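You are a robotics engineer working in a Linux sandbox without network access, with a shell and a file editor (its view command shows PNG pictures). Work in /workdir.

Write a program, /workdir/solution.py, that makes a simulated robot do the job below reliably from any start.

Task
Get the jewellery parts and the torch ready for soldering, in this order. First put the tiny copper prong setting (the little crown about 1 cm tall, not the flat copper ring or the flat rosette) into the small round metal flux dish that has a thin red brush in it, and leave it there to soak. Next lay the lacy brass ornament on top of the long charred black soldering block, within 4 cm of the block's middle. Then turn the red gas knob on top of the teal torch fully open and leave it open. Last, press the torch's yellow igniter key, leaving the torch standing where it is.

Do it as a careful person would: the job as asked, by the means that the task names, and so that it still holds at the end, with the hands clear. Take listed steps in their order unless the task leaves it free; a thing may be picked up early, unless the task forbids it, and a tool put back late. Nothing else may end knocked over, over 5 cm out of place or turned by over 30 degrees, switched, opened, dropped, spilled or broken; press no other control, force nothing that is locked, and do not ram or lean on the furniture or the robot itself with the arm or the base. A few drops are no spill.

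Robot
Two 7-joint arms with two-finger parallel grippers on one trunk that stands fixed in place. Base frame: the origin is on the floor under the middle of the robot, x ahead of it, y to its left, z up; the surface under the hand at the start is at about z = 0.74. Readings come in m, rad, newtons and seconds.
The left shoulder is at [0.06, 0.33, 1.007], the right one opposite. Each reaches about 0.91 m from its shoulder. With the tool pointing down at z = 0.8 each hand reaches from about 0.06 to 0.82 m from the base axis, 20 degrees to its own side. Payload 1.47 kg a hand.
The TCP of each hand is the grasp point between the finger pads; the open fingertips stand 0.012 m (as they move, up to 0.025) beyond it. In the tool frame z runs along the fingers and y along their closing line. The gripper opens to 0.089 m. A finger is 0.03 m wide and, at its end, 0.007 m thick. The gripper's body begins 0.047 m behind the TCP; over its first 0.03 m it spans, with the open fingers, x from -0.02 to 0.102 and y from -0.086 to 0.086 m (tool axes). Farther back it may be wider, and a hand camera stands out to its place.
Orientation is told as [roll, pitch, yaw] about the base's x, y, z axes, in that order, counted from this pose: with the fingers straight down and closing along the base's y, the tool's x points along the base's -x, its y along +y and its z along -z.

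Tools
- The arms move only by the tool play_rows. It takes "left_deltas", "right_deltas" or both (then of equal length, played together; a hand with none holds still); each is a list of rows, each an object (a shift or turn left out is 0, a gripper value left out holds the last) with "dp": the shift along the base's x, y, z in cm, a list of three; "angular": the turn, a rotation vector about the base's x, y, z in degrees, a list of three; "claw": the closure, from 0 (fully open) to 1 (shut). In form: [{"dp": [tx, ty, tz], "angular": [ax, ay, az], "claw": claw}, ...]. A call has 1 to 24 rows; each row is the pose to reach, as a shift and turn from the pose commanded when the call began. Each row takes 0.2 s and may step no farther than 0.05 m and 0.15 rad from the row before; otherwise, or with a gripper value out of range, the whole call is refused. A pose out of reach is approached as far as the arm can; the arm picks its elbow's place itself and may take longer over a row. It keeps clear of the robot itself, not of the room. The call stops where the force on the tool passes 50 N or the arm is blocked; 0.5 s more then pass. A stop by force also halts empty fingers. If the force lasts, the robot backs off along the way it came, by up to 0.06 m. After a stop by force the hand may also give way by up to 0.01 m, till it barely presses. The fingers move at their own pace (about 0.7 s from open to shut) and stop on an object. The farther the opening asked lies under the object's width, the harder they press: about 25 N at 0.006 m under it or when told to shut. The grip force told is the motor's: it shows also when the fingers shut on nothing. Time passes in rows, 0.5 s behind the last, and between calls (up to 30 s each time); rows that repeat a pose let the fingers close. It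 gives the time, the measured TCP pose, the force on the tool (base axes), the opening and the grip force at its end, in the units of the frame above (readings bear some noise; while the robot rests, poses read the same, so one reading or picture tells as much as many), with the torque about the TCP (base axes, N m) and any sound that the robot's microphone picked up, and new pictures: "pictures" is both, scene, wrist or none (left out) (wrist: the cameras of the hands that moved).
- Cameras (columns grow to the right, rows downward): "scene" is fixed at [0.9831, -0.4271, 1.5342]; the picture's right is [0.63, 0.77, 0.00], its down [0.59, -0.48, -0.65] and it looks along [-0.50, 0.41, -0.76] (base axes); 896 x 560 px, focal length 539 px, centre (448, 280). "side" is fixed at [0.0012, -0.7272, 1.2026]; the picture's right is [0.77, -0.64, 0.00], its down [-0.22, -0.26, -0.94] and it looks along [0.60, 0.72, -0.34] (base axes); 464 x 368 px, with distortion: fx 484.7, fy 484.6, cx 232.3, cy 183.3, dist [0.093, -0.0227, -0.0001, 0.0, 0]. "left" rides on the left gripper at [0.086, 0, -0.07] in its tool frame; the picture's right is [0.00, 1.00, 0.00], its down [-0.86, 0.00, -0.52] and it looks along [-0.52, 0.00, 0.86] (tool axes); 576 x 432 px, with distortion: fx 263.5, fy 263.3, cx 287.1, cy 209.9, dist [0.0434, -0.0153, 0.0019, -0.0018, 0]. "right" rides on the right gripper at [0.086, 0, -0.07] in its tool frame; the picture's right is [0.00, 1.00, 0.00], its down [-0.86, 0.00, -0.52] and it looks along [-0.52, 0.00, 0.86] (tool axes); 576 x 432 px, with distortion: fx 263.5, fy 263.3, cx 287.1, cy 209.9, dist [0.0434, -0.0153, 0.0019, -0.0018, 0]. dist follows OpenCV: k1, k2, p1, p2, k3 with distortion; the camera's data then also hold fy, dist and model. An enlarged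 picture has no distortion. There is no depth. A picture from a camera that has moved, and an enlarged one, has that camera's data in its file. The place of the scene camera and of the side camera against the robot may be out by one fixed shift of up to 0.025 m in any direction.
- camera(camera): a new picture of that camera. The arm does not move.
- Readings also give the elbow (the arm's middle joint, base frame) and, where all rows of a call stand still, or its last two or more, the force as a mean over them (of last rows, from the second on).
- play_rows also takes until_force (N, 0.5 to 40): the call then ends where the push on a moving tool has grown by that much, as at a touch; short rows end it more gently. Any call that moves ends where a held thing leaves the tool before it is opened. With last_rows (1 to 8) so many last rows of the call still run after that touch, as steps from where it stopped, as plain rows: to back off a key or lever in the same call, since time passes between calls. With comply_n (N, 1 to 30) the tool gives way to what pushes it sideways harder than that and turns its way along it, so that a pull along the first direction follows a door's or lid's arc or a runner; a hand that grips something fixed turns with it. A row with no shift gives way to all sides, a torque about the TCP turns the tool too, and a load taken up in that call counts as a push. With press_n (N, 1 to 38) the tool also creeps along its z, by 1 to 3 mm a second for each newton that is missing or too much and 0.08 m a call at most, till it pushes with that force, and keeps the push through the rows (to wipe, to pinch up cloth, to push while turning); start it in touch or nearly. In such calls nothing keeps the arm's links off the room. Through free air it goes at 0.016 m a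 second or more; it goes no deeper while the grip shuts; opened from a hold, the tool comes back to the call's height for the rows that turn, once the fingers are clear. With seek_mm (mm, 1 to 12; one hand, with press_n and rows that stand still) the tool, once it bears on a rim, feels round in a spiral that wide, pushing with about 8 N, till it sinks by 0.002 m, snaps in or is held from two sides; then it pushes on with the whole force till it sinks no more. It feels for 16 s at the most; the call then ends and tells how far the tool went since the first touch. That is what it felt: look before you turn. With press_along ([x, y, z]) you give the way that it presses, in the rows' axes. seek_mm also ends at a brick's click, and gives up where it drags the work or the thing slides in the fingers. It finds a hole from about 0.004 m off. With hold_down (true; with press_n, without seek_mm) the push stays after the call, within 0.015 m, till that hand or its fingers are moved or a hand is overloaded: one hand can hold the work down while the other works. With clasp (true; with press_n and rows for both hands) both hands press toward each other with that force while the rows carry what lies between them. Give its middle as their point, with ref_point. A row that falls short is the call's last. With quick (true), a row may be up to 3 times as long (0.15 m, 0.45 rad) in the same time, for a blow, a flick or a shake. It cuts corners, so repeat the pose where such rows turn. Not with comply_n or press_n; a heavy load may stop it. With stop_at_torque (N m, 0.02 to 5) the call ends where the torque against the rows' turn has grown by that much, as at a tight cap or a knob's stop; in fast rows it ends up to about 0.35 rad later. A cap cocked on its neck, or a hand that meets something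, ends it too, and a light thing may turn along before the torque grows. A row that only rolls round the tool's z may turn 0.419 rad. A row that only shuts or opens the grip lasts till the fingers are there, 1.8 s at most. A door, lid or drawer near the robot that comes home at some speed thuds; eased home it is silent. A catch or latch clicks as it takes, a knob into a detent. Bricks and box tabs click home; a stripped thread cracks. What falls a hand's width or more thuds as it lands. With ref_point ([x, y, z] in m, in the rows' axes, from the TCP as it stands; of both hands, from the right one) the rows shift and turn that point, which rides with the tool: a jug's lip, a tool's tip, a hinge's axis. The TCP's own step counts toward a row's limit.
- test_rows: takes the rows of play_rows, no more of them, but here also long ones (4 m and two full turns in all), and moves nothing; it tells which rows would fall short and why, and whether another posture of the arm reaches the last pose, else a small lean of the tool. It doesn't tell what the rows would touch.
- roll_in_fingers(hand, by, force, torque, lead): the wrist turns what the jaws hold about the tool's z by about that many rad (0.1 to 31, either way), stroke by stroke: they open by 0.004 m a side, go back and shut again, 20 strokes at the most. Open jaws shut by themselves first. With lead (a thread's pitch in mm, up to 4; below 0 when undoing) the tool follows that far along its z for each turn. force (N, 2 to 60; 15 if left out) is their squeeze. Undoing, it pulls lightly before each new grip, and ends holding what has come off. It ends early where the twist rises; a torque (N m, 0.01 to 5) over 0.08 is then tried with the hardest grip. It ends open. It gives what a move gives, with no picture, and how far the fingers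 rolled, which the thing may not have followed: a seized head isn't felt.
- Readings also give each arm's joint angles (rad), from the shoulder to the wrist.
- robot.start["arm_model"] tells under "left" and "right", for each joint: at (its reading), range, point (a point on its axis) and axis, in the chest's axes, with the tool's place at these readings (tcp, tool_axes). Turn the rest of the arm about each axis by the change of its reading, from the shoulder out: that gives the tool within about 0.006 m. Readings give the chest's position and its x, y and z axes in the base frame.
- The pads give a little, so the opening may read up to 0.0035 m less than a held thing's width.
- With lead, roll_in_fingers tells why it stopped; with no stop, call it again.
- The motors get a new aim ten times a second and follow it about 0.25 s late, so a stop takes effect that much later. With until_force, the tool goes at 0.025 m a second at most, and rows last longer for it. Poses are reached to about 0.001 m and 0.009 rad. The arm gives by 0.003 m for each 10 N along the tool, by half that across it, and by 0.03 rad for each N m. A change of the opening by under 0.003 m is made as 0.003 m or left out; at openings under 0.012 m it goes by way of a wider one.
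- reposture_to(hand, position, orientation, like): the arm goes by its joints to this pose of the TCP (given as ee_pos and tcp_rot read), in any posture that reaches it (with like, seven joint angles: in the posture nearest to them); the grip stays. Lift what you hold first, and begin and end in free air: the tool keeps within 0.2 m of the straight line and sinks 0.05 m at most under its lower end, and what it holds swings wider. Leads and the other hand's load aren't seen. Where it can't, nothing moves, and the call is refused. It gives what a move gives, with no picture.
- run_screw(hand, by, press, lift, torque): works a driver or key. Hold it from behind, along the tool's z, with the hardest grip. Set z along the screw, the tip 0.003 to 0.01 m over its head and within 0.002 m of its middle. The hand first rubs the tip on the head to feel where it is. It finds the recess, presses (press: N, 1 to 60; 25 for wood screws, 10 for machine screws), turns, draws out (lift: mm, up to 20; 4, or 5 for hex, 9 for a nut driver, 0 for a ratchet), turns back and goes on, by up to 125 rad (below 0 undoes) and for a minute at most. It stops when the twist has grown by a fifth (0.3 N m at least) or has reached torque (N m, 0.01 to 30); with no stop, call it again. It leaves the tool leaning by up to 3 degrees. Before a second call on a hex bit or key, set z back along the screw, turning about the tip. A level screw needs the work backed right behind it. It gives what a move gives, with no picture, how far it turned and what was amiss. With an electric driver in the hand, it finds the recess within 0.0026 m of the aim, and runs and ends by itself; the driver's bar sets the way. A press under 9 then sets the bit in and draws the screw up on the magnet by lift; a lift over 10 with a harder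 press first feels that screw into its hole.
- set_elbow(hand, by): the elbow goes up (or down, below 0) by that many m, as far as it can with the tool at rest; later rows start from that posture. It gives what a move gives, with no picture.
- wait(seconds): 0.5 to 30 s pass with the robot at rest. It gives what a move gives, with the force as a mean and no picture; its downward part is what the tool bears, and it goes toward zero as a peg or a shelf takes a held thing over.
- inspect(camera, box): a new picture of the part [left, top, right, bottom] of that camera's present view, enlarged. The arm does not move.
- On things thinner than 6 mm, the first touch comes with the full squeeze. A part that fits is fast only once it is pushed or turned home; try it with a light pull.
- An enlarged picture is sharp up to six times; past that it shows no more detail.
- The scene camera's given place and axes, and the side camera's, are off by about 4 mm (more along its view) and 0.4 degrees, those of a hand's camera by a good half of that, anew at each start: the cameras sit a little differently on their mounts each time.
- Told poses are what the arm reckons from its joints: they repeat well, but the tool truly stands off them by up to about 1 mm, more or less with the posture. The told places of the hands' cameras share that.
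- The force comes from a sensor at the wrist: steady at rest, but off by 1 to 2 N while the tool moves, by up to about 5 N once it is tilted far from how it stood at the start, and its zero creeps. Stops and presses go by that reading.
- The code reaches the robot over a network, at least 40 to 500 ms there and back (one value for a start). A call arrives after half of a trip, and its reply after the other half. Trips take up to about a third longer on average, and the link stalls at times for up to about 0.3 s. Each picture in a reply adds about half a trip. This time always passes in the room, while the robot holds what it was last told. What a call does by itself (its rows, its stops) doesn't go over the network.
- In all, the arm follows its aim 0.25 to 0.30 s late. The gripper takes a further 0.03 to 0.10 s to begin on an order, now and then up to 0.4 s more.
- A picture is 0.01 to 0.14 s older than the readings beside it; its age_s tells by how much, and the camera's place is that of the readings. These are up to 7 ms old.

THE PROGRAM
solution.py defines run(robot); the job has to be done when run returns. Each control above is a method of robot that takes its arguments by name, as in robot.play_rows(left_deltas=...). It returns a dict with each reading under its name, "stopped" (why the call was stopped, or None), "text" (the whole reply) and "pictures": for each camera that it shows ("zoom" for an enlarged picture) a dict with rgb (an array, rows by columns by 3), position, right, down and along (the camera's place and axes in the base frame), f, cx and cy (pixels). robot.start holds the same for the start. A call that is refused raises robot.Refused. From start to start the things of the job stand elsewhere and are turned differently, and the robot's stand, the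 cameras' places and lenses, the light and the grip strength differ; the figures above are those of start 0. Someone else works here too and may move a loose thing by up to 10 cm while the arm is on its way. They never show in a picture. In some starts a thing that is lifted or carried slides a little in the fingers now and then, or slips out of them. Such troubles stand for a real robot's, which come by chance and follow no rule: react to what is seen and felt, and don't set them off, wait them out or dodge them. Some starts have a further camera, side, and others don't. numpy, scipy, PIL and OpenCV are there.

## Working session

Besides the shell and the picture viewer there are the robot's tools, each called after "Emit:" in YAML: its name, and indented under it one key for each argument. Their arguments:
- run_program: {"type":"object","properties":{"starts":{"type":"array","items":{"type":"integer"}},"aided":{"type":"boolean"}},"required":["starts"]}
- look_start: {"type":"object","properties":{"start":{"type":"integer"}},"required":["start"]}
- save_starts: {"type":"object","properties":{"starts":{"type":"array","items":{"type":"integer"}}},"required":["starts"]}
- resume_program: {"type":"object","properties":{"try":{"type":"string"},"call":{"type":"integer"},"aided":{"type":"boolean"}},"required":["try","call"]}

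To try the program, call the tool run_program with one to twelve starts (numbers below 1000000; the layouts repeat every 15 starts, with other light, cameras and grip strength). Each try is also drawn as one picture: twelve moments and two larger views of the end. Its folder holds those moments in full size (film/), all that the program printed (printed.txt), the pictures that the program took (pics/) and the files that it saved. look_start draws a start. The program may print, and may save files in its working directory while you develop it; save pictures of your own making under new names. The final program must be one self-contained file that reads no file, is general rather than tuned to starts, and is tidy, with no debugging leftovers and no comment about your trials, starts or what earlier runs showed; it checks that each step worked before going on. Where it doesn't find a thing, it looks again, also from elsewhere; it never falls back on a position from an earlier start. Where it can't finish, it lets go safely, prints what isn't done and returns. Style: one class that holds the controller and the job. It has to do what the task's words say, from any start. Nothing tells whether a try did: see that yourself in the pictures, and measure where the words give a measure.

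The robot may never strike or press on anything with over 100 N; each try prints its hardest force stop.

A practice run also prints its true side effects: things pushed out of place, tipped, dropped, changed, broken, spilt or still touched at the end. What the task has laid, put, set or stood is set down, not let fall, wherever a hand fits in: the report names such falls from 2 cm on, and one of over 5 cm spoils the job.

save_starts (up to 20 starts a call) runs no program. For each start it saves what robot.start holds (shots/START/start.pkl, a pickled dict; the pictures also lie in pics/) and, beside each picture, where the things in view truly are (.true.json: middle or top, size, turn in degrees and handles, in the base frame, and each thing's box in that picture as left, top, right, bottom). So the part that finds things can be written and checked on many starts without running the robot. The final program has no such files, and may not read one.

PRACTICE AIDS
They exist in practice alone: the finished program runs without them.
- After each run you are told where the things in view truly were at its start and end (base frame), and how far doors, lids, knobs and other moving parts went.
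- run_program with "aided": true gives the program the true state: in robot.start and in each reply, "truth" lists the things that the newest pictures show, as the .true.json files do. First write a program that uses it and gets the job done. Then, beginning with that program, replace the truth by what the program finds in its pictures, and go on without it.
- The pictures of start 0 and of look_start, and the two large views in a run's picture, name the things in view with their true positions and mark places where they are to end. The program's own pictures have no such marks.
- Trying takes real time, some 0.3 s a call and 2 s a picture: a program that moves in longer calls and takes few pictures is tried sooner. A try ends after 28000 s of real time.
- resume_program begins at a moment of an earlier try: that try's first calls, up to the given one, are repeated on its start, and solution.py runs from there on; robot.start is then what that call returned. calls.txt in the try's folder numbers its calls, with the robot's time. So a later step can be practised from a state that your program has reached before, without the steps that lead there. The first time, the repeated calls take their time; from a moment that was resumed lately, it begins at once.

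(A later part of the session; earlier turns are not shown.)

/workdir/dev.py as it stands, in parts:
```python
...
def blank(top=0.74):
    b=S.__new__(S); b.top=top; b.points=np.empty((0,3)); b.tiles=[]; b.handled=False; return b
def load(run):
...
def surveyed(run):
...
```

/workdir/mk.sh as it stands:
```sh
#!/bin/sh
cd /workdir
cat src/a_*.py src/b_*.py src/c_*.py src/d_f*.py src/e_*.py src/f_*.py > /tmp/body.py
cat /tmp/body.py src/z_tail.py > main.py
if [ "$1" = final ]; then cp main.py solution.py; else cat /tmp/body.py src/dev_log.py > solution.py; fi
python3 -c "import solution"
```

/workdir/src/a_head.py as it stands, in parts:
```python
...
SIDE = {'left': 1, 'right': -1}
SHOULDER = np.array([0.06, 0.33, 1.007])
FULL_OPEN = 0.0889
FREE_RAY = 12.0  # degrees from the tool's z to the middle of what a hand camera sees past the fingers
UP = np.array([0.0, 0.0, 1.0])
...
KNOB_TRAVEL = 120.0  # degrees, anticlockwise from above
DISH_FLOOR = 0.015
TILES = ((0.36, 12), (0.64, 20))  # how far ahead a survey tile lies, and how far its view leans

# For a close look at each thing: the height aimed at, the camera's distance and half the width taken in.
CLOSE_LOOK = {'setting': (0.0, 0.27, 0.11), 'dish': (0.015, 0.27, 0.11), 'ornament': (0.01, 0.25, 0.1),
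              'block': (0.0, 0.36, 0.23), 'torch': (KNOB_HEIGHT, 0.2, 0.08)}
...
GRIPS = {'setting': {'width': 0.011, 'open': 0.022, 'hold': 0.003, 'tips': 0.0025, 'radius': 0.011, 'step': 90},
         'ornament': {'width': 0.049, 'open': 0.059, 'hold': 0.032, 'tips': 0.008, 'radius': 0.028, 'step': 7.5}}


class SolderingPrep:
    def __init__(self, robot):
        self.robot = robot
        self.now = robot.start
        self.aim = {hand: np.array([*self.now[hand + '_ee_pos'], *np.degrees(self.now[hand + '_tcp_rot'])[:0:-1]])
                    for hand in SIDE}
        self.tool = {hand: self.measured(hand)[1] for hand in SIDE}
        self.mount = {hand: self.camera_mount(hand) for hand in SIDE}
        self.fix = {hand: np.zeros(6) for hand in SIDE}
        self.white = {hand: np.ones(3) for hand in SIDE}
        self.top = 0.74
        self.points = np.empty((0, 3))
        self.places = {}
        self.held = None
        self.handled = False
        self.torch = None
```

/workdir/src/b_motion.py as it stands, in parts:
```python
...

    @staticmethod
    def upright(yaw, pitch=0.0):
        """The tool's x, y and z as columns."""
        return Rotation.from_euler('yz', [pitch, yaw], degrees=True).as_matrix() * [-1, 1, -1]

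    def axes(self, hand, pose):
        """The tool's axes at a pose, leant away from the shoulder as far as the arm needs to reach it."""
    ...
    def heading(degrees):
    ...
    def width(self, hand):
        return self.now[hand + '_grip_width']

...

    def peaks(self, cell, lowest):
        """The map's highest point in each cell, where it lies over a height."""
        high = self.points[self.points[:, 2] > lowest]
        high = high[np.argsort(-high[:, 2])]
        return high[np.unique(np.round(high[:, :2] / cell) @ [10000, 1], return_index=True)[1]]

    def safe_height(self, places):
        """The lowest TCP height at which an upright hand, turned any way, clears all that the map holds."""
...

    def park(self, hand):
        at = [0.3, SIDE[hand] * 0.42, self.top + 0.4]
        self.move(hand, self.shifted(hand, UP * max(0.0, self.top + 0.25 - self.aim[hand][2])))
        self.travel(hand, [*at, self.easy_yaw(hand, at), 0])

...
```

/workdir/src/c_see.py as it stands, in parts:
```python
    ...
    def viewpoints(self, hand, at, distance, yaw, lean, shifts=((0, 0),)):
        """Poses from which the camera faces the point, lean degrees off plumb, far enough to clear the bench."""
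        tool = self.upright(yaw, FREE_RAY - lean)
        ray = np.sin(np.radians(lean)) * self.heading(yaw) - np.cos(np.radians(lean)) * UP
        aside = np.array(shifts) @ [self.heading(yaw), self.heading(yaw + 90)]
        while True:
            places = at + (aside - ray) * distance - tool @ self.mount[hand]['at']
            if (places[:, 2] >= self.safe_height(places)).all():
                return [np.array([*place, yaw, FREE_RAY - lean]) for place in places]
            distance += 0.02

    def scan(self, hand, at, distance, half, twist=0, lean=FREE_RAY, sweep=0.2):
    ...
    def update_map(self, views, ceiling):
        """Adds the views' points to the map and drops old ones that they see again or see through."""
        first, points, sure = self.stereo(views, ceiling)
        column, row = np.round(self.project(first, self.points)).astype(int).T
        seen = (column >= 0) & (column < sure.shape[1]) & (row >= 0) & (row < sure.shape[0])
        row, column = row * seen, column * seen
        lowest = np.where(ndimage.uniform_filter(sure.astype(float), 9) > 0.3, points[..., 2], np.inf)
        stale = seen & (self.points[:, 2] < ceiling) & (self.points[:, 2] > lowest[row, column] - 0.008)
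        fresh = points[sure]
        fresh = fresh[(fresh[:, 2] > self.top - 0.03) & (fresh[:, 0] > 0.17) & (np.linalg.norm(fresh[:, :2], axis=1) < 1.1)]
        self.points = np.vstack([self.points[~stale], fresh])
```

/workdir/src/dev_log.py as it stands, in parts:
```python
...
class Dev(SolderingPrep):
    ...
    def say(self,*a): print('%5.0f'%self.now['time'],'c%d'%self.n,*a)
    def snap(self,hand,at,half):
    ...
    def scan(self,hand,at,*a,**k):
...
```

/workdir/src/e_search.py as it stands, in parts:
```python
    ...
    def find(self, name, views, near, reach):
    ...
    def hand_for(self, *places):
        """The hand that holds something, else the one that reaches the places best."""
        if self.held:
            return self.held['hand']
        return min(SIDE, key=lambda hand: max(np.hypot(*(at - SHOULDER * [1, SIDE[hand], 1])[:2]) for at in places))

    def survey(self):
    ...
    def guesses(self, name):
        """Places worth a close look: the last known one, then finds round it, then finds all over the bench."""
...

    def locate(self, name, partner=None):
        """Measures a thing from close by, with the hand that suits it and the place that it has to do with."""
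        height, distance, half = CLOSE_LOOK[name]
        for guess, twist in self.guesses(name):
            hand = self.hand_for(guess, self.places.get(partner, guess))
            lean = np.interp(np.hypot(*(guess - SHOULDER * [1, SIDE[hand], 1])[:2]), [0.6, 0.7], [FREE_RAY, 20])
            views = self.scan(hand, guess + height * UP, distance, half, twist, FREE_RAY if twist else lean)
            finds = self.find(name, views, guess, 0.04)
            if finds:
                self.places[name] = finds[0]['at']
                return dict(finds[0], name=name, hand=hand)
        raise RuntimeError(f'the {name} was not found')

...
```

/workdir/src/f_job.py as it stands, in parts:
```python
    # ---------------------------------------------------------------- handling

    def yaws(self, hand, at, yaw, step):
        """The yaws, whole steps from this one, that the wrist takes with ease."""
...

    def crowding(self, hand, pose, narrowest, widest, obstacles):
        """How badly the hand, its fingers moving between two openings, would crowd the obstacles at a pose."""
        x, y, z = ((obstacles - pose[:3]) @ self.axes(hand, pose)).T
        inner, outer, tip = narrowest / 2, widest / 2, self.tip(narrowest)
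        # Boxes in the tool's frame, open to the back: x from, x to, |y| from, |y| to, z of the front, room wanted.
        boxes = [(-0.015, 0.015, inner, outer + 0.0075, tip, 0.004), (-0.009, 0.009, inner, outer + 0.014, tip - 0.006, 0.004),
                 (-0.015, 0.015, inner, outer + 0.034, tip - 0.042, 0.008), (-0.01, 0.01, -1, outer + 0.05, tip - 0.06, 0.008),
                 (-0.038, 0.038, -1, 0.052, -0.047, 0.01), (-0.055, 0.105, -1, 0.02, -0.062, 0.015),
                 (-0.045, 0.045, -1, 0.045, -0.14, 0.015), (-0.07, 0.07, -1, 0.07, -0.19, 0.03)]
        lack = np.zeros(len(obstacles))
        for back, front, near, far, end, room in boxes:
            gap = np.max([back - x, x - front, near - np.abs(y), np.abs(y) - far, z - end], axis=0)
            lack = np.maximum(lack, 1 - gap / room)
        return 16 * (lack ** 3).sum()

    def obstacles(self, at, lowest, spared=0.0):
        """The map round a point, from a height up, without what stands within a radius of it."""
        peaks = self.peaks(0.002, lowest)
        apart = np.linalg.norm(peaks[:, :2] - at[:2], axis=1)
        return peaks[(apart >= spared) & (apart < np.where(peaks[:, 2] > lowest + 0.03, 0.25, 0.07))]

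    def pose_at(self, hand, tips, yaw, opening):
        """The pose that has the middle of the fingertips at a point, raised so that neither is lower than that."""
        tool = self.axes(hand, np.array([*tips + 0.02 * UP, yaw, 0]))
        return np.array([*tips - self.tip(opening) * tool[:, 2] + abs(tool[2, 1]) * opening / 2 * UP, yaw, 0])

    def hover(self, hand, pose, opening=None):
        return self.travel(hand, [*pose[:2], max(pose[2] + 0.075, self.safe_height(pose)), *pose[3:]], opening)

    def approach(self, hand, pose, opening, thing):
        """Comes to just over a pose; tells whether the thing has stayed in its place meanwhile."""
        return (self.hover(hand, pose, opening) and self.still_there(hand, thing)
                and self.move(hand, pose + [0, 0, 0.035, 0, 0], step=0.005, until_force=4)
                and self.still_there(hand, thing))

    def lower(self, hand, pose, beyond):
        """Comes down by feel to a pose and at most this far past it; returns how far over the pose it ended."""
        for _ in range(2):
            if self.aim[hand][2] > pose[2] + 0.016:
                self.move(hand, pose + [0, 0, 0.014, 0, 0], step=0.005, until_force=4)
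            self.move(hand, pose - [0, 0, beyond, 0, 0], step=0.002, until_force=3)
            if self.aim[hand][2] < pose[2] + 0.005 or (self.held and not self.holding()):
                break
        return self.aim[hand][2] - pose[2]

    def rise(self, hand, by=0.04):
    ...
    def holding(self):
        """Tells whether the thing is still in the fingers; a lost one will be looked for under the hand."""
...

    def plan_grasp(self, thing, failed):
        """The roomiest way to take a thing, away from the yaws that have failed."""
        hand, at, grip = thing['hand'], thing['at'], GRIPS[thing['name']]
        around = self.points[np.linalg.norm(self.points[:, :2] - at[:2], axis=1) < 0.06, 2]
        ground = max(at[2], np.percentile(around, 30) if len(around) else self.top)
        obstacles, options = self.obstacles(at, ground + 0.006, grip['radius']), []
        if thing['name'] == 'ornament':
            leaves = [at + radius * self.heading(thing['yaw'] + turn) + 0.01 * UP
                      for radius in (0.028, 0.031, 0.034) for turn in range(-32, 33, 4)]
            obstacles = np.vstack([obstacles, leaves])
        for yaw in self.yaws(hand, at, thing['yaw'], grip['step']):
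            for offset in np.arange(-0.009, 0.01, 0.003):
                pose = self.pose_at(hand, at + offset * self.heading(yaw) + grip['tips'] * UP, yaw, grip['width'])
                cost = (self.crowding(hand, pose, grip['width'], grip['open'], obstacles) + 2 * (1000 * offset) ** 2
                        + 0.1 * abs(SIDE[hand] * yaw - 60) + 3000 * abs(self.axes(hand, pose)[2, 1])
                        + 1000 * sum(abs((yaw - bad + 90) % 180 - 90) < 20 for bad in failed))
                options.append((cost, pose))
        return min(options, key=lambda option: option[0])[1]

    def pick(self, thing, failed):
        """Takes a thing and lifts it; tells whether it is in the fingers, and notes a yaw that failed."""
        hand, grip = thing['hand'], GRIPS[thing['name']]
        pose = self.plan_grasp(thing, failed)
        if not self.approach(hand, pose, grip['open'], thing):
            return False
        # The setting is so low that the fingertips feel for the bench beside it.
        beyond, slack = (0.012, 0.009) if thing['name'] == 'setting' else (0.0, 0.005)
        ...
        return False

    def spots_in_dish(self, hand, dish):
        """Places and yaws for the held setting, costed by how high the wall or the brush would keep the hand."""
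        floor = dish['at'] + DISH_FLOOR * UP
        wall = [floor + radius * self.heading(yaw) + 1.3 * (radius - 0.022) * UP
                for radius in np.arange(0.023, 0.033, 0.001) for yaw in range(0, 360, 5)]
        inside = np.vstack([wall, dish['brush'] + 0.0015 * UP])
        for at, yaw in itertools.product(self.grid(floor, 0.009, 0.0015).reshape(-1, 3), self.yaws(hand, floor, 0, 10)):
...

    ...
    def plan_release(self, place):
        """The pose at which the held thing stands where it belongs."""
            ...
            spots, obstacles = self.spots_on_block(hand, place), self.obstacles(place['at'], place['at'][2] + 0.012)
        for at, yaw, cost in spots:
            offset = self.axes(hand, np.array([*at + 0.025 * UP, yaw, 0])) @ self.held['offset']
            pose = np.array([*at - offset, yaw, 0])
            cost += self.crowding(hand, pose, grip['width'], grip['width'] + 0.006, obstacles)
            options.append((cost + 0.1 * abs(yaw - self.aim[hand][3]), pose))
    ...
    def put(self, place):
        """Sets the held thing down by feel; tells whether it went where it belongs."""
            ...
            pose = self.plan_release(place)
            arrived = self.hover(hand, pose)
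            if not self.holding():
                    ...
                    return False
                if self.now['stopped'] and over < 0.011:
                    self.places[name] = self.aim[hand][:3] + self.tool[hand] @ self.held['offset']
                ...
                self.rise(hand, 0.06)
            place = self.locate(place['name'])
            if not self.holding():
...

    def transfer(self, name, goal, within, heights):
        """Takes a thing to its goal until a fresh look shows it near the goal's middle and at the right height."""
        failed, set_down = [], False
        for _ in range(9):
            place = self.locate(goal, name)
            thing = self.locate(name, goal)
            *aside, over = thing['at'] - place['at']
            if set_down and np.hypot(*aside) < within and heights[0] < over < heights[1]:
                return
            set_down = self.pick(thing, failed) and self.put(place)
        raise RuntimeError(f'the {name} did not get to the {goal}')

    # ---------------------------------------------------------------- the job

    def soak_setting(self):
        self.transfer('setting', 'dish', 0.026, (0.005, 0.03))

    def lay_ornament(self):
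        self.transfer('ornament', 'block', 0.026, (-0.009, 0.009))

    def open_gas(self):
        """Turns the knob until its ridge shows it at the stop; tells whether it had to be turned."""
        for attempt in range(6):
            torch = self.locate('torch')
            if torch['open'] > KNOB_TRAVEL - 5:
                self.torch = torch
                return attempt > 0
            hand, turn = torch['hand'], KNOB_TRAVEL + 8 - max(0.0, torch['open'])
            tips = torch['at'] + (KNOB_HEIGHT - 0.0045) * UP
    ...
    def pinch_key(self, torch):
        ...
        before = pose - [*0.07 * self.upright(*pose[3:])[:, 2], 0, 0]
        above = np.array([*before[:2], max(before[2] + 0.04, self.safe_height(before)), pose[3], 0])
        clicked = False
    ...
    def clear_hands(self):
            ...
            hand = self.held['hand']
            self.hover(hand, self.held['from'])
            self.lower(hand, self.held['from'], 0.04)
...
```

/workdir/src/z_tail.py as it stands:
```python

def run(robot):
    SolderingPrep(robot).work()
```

View /workdir/v/a.png

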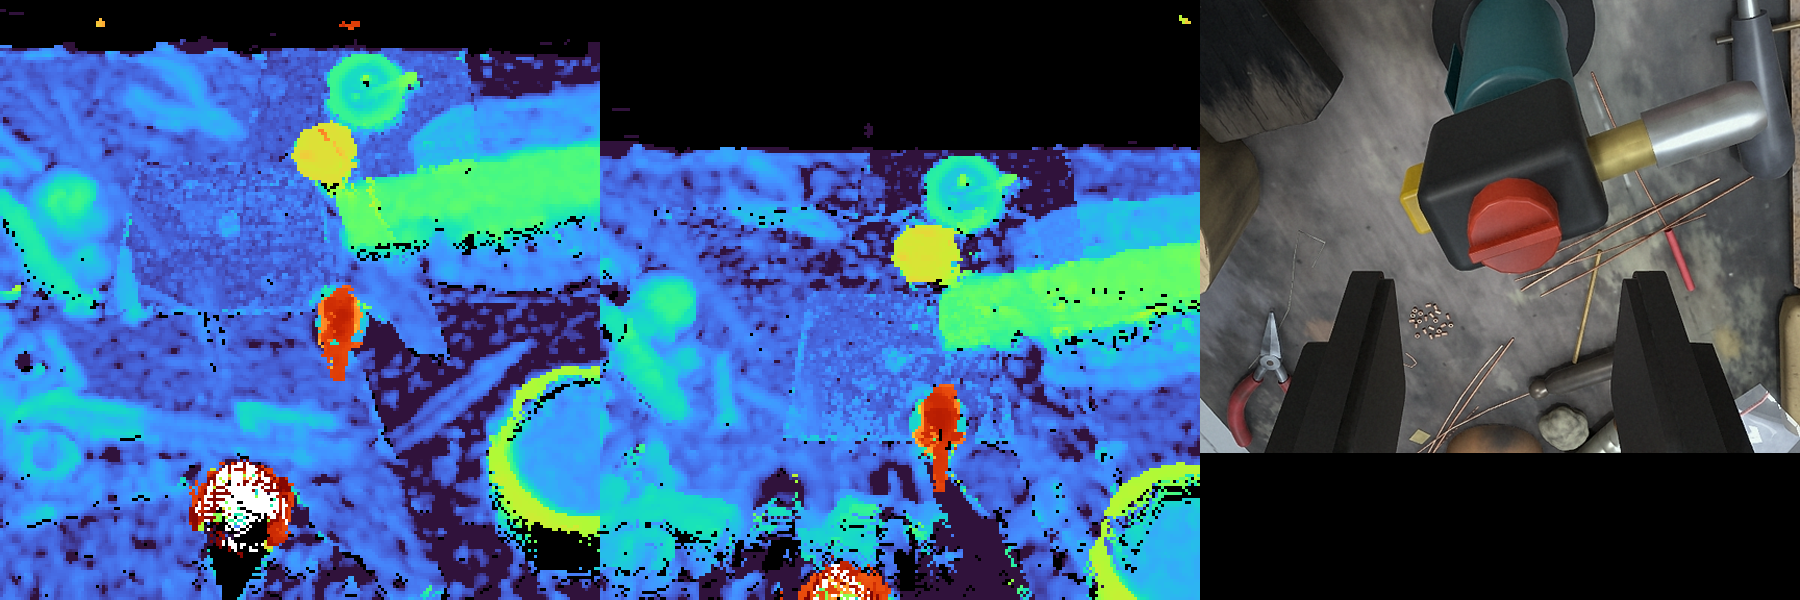

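```bash
cd /workdir && cp -r src src_v2 && python3 - <<'E'
def sub(f,a,b,n=1):
    s=open(f).read(); assert s.count(a)>=1,(f,a); open(f,'w').write(s.replace(a,b,n))
def between(f,a,b,new):
    s=open(f).read(); i=s.index(a); j=s.index(b,i) if b else len(s); open(f,'w').write(s[:i]+new+s[j:])
f='src/b_motion.py'
between(f,'    def peaks(','    def park(','''    def hand_boxes(self, narrowest, widest):
        """The hand between two openings as boxes in the tool's frame that are open to the back.

        Each is: x from, x to, |y| from, |y| to, z of its front, and the room wanted round it.
        """
        inner, outer, tip = narrowest / 2, widest / 2, self.tip(narrowest)
        return [(-0.015, 0.015, inner, outer + 0.0075, tip, 0.004),
                (-0.009, 0.009, inner, outer + 0.014, tip - 0.006, 0.004),
                (-0.015, 0.015, inner, outer + 0.034, tip - 0.042, 0.008),
                (-0.01, 0.01, -1, outer + 0.05, tip - 0.06, 0.008),
                (-0.038, 0.038, -1, 0.052, -0.047, 0.01),
                (-0.055, 0.105, -1, 0.02, -0.062, 0.015),
                (-0.045, 0.045, -1, 0.045, -0.14, 0.015),
                (-0.07, 0.07, -1, 0.07, -0.19, 0.03)]

    def clear_heights(self, hand, poses, opening=None):
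        """For each pose, the lowest height at which the hand and its load clear all that the map holds."""
        boxes, margin = self.hand_boxes(0.018, max(self.width(hand), opening or 0)), 0.03
        if self.held and self.held['hand'] == hand:
            (x, _, z), size = self.held['offset'], 1.5 * GRIPS[self.held['name']]['radius']
            boxes, margin = boxes + [(x - size, x + size, -1, size, z, 0.0)], 0.018
        body = np.hstack([np.mgrid[back - room:front + room:9j, -far - room:far + room:9j, end - 0.06:end:4j]
                          .reshape(3, -1) for back, front, _, far, end, room in boxes])
        heights = []
        for pose in poses:
            x, y, z = self.axes(hand, pose) @ body
            heights.append((self.relief[self.cells(x + pose[0], y + pose[1])] - z).max() + margin)
        return np.array(heights)

    def route(self, hand, start, via, goal, opening):
        """Poses by way of a point that rise only as early and come down as soon as the map allows."""
        way = [start]
        for end in (via, goal):
            span = max(np.linalg.norm(end[:2] - way[-1][:2]) / 0.02, np.linalg.norm(end[3:] - way[-1][3:]) / 5.5)
            way += list(np.linspace(way[-1], end, int(span) + 2)[1:])
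        way = np.array(way)
        way[:, 2] = min(start[2], goal[2])
        needed = ndimage.maximum_filter1d(np.maximum(self.clear_heights(hand, way, opening), way[:, 2]), 3)
        way[:, 2] = np.minimum(np.maximum.accumulate(needed), np.maximum.accumulate(needed[::-1])[::-1])
        return way

    def travel(self, hand, goal, opening=None):
        """Goes to a pose by a short way that keeps clear of things and, with a load, stays low."""
        start, goal, options = self.aim[hand], np.array(goal, float), []
        middle = (start + goal) / 2
        bends = (0, -0.04, 0.04, -0.08, 0.08, -0.16, 0.16) if self.held else (0,)
        for bend in itertools.product(bends, repeat=2):
            if middle[0] + bend[0] > min(start[0], goal[0]) - 0.012:
                way = self.route(hand, start, middle + [*bend, 0, 0, 0], goal, opening)
                options.append((way[:, 2].mean() + 0.1 * np.linalg.norm(np.diff(way[:, :2], axis=0), axis=1).sum(), way))
        way = min(options, key=lambda option: option[0])[1]
        if not self.held:
            way[:, 2] = np.maximum(way[:, 2].max(), np.linspace(start[2], goal[2], len(way)))
        return self.move(hand, *way, goal, opening=opening)

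''')
f='src/c_see.py'
sub(f,'''            places = at + (aside - ray) * distance - tool @ self.mount[hand]['at']
            if (places[:, 2] >= self.safe_height(places)).all():
                return [np.array([*place, yaw, FREE_RAY - lean]) for place in places]
''','''            places = at + (aside - ray) * distance - tool @ self.mount[hand]['at']
            poses = np.array([[*place, yaw, FREE_RAY - lean] for place in places])
            if (poses[:, 2] >= self.clear_heights(hand, poses)).all():
                return poses
''')
between(f,"        fresh = points[sure]",None,'''        fresh = points[sure]
        fresh = fresh[(fresh[:, 2] > self.top - 0.03) & (fresh[:, 0] > 0.17) & (np.hypot(*fresh[:, :2].T) < 1.1)]
        self.points = np.vstack([self.points[~stale], fresh])
        x, y, z = self.points.T
        # What seems to hang before the bench's near edge is a mismatch on the floor.
        level = np.abs(z - self.top) < 0.01
        real = x > (np.percentile(x[level], 0.2) if self.places and level.any() else 0)
        self.relief = np.full(self.relief.shape, self.top)
        np.maximum.at(self.relief, self.cells(x[real], y[real]), z[real])
        self.relief = ndimage.maximum_filter(self.relief, footprint=np.hypot(*np.mgrid[-3:4, -3:4]) < 3.2)

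    def cells(self, x, y):
        """The relief's rows and columns at these places."""
        return tuple(np.clip(np.round(v / RELIEF_CELL).astype(int) + size // 2, 0, size - 1)
                     for v, size in zip((x, y), self.relief.shape))

    def peaks(self, cell, lowest):
        """The map's highest point in each cell, where it lies over a height."""
        high = self.points[self.points[:, 2] > lowest]
        high = high[np.argsort(-high[:, 2])]
        return high[np.unique(np.round(high[:, :2] / cell) @ [10000, 1], return_index=True)[1]]

''')
f='src/a_head.py'
sub(f,"DISH_FLOOR = 0.015\n","DISH_FLOOR = 0.015\nRELIEF_CELL = 0.004\n")
sub(f,"        self.places = {}\n","        self.relief = np.full((600, 600), self.top)\n        self.places = {}\n")
sub(f,"'tips': 0.008","'tips': 0.007")
sub(f,"\n\nclass SolderingPrep","""# For each pitch of the hand, where the middle of the fingertips may stand from the thing's middle, in mm along the yaw.
OFFSETS = {0: range(-9, 10, 3), -15: (3, 6, 9), -30: (6, 9, 12), 20: (-6, -9), 35: (-9, -12), 50: (-9,)}

\nclass SolderingPrep""")
sub('dev.py','b.handled=False;',"b.handled=False; b.relief=np.full((600,600),top); b.places={}; b.held=None;")
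f='src/e_search.py'
sub(f,'''        if self.held:
            return self.held['hand']
        return min(SIDE, key=lambda hand: max(np.hypot(*(at - SHOULDER * [1, SIDE[hand], 1])[:2]) for at in places))
''','''        if self.held:
            return self.held['hand']
        return min(SIDE, key=lambda hand: max(self.stretch(hand, at) for at in places))
''')
between(f,'    def locate(',None,'''    def locate(self, name, hand=None):
        """Measures a thing from close by, with the hand named if that one reaches it."""
        height, distance, half = CLOSE_LOOK[name]
        for guess, twist in self.guesses(name):
            seer = hand if hand and self.stretch(hand, guess) < REACH else self.hand_for(guess)
            lean = FREE_RAY if twist else np.interp(self.stretch(seer, guess), [0.6, 0.7], [FREE_RAY, 20])
            finds = self.find(name, self.scan(seer, guess + height * UP, distance, half, twist, lean), guess, 0.04)
            if finds:
                self.places[name] = finds[0]['at']
                return dict(finds[0], name=name, hand=seer)
        raise RuntimeError(f'the {name} was not found')

    def in_place(self, hand, thing):
        """Takes a quick look at whether a thing is still where it was measured, unless the view is too flat."""
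        at = thing['at'] + CLOSE_LOOK[thing['name']][0] * UP
        ray = at - self.aim[hand][:3] - self.tool[hand] @ self.mount[hand]['at']
        slope = np.hypot(*ray[:2]) / abs(ray[2])
        if slope > 1:
            return True
        finds = self.find(thing['name'], [self.snap(hand, at, 0.07)], thing['at'], 0.015)
        return bool(finds) and np.linalg.norm(finds[0]['at'] - thing['at']) < 0.004 + 0.007 * slope

''')
sub('src/a_head.py',"FULL_OPEN =","REACH = 0.82  # level distance from the shoulder at which a leaning hand still gets to the bench\nFULL_OPEN =")
sub('src/b_motion.py',"    @staticmethod\n    def least_twist","""    @staticmethod
    def stretch(hand, at):
        return np.hypot(at[0] - SHOULDER[0], SIDE[hand] * at[1] - SHOULDER[1])

    @staticmethod
    def least_twist""")
f='src/f_job.py'
s=open(f).read().replace('still_there','in_place'); open(f,'w').write(s)
between(f,'    def crowding(','    def approach(','''    def crowding(self, hand, pose, narrowest, widest, obstacles):
        """How badly the hand, its fingers moving between two openings, would crowd the obstacles at a pose."""
        x, y, z = ((obstacles - pose[:3]) @ self.axes(hand, pose)).T
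        lack = np.zeros(len(obstacles))
        for back, front, near, far, end, room in self.hand_boxes(narrowest, widest):
            gap = np.max([back - x, x - front, near - np.abs(y), np.abs(y) - far, z - end], axis=0)
            lack = np.maximum(lack, 1 - gap / room)
        return 16 * (lack ** 3).sum()

    def obstacles(self, at, lowest, spared=0.0):
        """The map round a point as columns down to a height, without what stands within a radius of it."""
        peaks = self.peaks(0.002, lowest)
        apart = np.linalg.norm(peaks[:, :2] - at[:2], axis=1)
        harmless = np.interp(apart, [0.07, 0.08, 0.15, 0.25, 0.26], [0, 0.012, 0.012, 0.08, 9])
        peaks = peaks[(apart >= spared) & (peaks[:, 2] > lowest + harmless)]
        columns = np.vstack([peaks[k % 4::4] - 0.012 * k * UP for k in range(1, 28)])
        return np.vstack([peaks, columns[columns[:, 2] > lowest]])

    def pose_at(self, hand, tips, yaw, opening, pitch=0):
        """The pose that has the middle of the fingertips at a point, raised so that no corner is lower than that."""
        tool = self.axes(hand, np.array([*tips + 0.02 * UP, yaw, pitch]))
        lift = np.abs(tool[2, :2]) @ [0.015, opening / 2]
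        return np.array([*tips - self.tip(opening) * tool[:, 2] + lift * UP, yaw, pitch])

    def hover(self, hand, pose, over, opening=None):
        height = max(pose[2] + over, *self.clear_heights(hand, [pose], opening))
        return self.travel(hand, [*pose[:2], height, *pose[3:]], opening)

''')
sub(f,"self.hover(hand, pose, opening) and","self.hover(hand, pose, 0.075, opening) and")
between(f,'    def plan_grasp(','    def pick(','''    def plan_grasp(self, hand, thing, failed):
        """The cost and the pose of the roomiest way to take a thing, away from the poses that have failed."""
        at, grip = thing['at'], GRIPS[thing['name']]
        around = self.points[np.linalg.norm(self.points[:, :2] - at[:2], axis=1) < 0.06, 2]
        ground = max(at[2], np.percentile(around, 30) if len(around) else self.top)
        obstacles, options = self.obstacles(at, ground + 0.006, grip['radius']), []
        if thing['name'] == 'ornament':
            leaves = [at + radius * self.heading(thing['yaw'] + turn) + 0.01 * UP
                      for radius in (0.028, 0.031, 0.034) for turn in range(-32, 33, 4)]
            obstacles = np.vstack([obstacles, leaves])
        for pitch, offsets in OFFSETS.items():
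            for yaw, offset in itertools.product(self.yaws(hand, at, thing['yaw'], grip['step']), offsets):
                tips = at + offset / 1000 * self.heading(yaw) + grip['tips'] * UP
                pose = self.pose_at(hand, tips, yaw, grip['width'], pitch)
                tried = sum((np.abs(pose - bad) < [0.02, 0.02, 1, 20, 10]).all() for bad in failed)
                cost = (self.crowding(hand, pose, grip['width'], grip['open'], obstacles) + 2 * offset ** 2
                        + 3000 * abs(self.axes(hand, pose)[2, 1]) + 0.1 * abs(SIDE[hand] * yaw - 60)
                        + 25 * abs(pitch) + 2000 * tried)
                options.append((cost, pose))
            if min(option[0] for option in options) < 600:
                break
        return min(options, key=lambda option: option[0])

''')
between(f,'    def pick(','    def spots_in_dish(','''    def pick(self, thing, pose):
        """Takes a thing at this pose and lifts it; tells whether it is in the fingers."""
        hand, grip = thing['hand'], GRIPS[thing['name']]
        # The setting is so low that the fingertips feel for the bench beside it.
        beyond, slack = (0.012, 0.009) if thing['name'] == 'setting' else (0.0, 0.005)
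        if self.approach(hand, pose, grip['open'], thing) and self.lower(hand, pose, beyond) < slack:
            if self.now['stopped']:
                self.rise(hand, 0.0025)
            self.handled = True
            if -0.005 < self.grip(hand, grip['hold']) - grip['width'] < 0.007:
                self.held = {'name': thing['name'], 'hand': hand, 'from': self.aim[hand].copy(),
                             'offset': (thing['at'] - self.aim[hand][:3]) @ self.tool[hand],
                             'level': thing['at'][2], 'turn': thing['yaw'] - pose[3]}
                self.rise(hand, 0.025)
                return self.holding()
            self.grip(hand, grip['open'])
        self.rise(hand, 0.05)
        return False

''')
sub(f,'''        floor = dish['at'] + DISH_FLOOR * UP
''','''        # A setting taken from the bench tells its height better than the look at the dish does.
        sink = self.held['level'] - dish['at'][2]
        sink *= abs(sink) < 0.009
        floor = dish['at'] + (DISH_FLOOR + sink) * UP
''')
sub(f,"dish['brush'] + 0.0015 * UP","dish['brush'] + (0.0015 + sink) * UP")
sub(f,'''        for at, yaw, cost in spots:
            offset = self.axes(hand, np.array([*at + 0.025 * UP, yaw, 0])) @ self.held['offset']
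            pose = np.array([*at - offset, yaw, 0])
''','''        for at, yaw, cost in sorted(spots, key=lambda spot: spot[2]):
            if options and cost > min(option[0] for option in options):
                break
            pose = np.array([*at + 0.025 * UP, yaw, self.held['from'][4]])
            pose[:3] = at - self.axes(hand, pose) @ self.held['offset']
''')
sub(f,"arrived = self.hover(hand, pose)","arrived = self.hover(hand, pose, 0.04)")
sub(f,"over < 0.011","over < 0.01")
sub(f,"place = self.locate(place['name'])","place = self.locate(place['name'], hand)")
between(f,'    def transfer(','    # ------','''    def transfer(self, name, goal, within, heights):
        """Takes a thing to its goal until a fresh look shows it near the goal's middle and at the right height."""
        failed, set_down = [], False
        hand = self.hand_for(*[self.places.get(key, np.array([0.5, 0, 0])) for key in (name, goal)])
        for _ in range(10):
            thing = self.locate(name, hand)
            place = self.locate(goal, thing['hand'])
            *aside, over = thing['at'] - place['at']
            if set_down and np.hypot(*aside) < within and heights[0] < over < heights[1]:
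                return
            plans = {}
            for side in SIDE:
                stretch = max(self.stretch(side, thing['at']), self.stretch(side, place['at']))
                cost, pose = self.plan_grasp(side, thing, failed)
                plans[side] = (cost + 300 * (side != thing['hand']) + 1e6 * max(0.0, stretch - 0.78), pose)
            hand = min(plans, key=lambda side: plans[side][0])
            # The two arms reckon a little differently, so each one works from its own measurements.
            if hand == thing['hand']:
                picked = self.pick(thing, plans[hand][1])
                failed += [plans[hand][1]] * (not picked)
                set_down = picked and self.put(place)
        raise RuntimeError(f'the {name} did not get to the {goal}')

''')
sub(f,"torch['open'] > KNOB_TRAVEL - 5","torch['open'] > KNOB_TRAVEL - 1.5")
sub(f,"KNOB_TRAVEL + 8 - max","KNOB_TRAVEL + 5 - max")
sub(f,"max(before[2] + 0.04, self.safe_height(before)), pose[3], 0])","before[2] + 0.04, pose[3], 0])\n        above[2] = max(above[2], *self.clear_heights(hand, np.linspace(above, before, 5), 0.072))")
sub(f,"self.hover(hand, self.held['from'])","self.hover(hand, self.held['from'], 0.04)")
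f='src/dev_log.py'
s=open(f).read().replace('still_there','in_place').replace('partner','hand'); open(f,'w').write(s)
sub(f,"    def lower(","""    def plan_grasp(self,hand,thing,failed):
        c,p=super().plan_grasp(hand,thing,failed)
        if thing['name']=='setting' or hand=='right': self.say('plan',hand[0],round(c),p[3:].round())
        return c,p
    def move(self,hand,*poses,**k):
        if self.held and len(poses)>3: self.say('carry z',(100*(np.array(poses)[::3,2]-self.top)).round().astype(int))
        return super().move(hand,*poses,**k)
    def lower(""")
E
./mk.sh; cat > t8.py <<'E'
from dev import *
for r,T in(('013_start41',('dish26','setting30','dish36','setting40','setting44','setting48')),('012_start33',('dish26','setting30')),('012_start34',('dish26','setting30')),('013_start43',('dish26','setting30'))):
    b,D=surveyed(r); b.places={'a':1}
    t0=time.time()
    for t in T: b.update_map(D[t],0.9)
    v=D[T[-1]]; x=b.find('setting',v,v[0]['aimed'],0.04)[0]; x['name']='setting'
    v=D[T[0]]; d=b.find('dish',v,v[0]['aimed'],0.04)[0]; d['name']='dish'
    for hand in ('left','right'):
        t0=time.time(); b.held=None; c,pose=b.plan_grasp(hand,x,[]); t1=time.time()
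        b.held={'name':'setting','hand':hand,'offset':(x['at']-pose[:3])@b.axes(hand,pose),'turn':0,'level':x['at'][2],'from':pose}; b.aim={hand:pose+[0,0,.025,0,0]}; b.now={hand+'_grip_width':.011}
        p2=b.plan_release(d); t2=time.time()
        b.move=lambda hand,*poses,**k: print('     ',(100*(np.array(poses)[::2,:3]-[0,0,b.top])).round().astype(int).tolist())
        print(r,hand,round(c),pose.round(3),p2.round(3),'%.1f %.1f'%(t1-t0,t2-t1)); b.hover(hand,p2,.04); print('     %.1f'%(time.time()-t2))
E
python3 t8.py
```

```text
013_start41 left 856 [ 5.57e-01 -6.00e-03  7.70e-01  5.00e+01 -1.50e+01] [ 3.84e-01  5.20e-02  7.85e-01  6.00e+01 -1.50e+01] 0.1 0.1
      [[56, -1, 11], [52, -2, 11], [48, -4, 11], [45, -5, 11], [42, -4, 11], [41, 0, 12], [39, 3, 12], [38, 5, 9]]
     0.1
013_start41 right 1365 [ 5.56e-01 -8.00e-03  7.71e-01 -1.30e+02  3.50e+01] [ 3.80e-01  5.00e-02  7.86e-01 -1.10e+02  3.50e+01] 0.1 0.1
      [[56, -1, 7], [52, -3, 7], [49, -6, 7], [46, -8, 7], [43, -10, 7], [40, -13, 7], [39, -12, 7], [39, -8, 7], [38, -4, 7], [38, -1, 9], [38, 3, 10], [38, 5, 10]]
     0.1
012_start33 left 728 [4.64e-01 1.30e-02 7.66e-01 1.40e+01 0.00e+00] [ 0.337  0.062  0.781 60.     0.   ] 0.1 0.1
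      [[46, 1, 12], [44, 4, 12], [41, 7, 12], [39, 9, 12], [36, 12, 12], [35, 10, 9], [34, 7, 9], [34, 6, 9]]
     0.1
012_start33 right 731 [4.64e-01 1.30e-02 7.66e-01 1.40e+01 0.00e+00] [  0.337   0.059   0.781 -30.      0.   ] 0.1 0.1
      [[46, 1, 12], [44, 4, 12], [41, 6, 12], [39, 9, 12], [36, 12, 12], [35, 9, 9], [34, 7, 9], [34, 6, 9]]
     0.1
012_start34 left 410 [ 4.02e-01  2.00e-03  7.71e-01  5.80e+01 -1.50e+01] [ 3.85e-01  5.40e-02  7.86e-01  7.00e+01 -1.50e+01] 0.0 0.1
      [[40, 0, 11], [40, 4, 11], [39, 7, 11], [39, 5, 9]]
     0.1
012_start34 right 612 [ 4.02e-01  3.00e-03  7.72e-01 -1.22e+02  2.00e+01] [ 3.84e-01  5.30e-02  7.87e-01 -1.10e+02  2.00e+01] 0.0 0.1
      [[40, 0, 11], [40, 4, 12], [39, 7, 11], [38, 5, 8]]
     0.1
013_start43 left 103 [ 4.27e-01 -7.70e-02  7.68e-01  1.12e+02  0.00e+00] [  0.287   0.06    0.783 -30.      0.   ] 0.0 0.1
      [[43, -8, 5], [40, -7, 5], [38, -7, 5], [36, -6, 7], [33, -6, 7], [31, -6, 7], [29, -5, 7], [28, -4, 7], [28, -2, 8], [28, -1, 8], [28, 1, 8], [28, 3, 10], [29, 4, 10], [29, 6, 9]]
     0.2
013_start43 right 100 [  0.427  -0.077   0.768 -68.      0.   ] [  0.287   0.06    0.783 -30.      0.   ] 0.0 0.1
      [[43, -8, 7], [39, -8, 7], [35, -8, 7], [31, -9, 7], [28, -9, 7], [28, -5, 9], [28, -1, 11], [28, 2, 11], [29, 6, 10]]
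     0.1
```

```bash
cd /workdir && python3 - <<'E'
def sub(f,a,b,n=1):
    s=open(f).read(); assert s.count(a)>=1,(f,a); open(f,'w').write(s.replace(a,b,n))
sub('src/b_motion.py',"""            way[:, 2] = np.maximum(way[:, 2].max(), np.linspace(start[2], goal[2], len(way)))
""","""            way = np.maximum([start, goal], [-np.inf, -np.inf, way[:, 2].max(), -np.inf, -np.inf])
""")
E
./mk.sh
```

```text
(no output)
```

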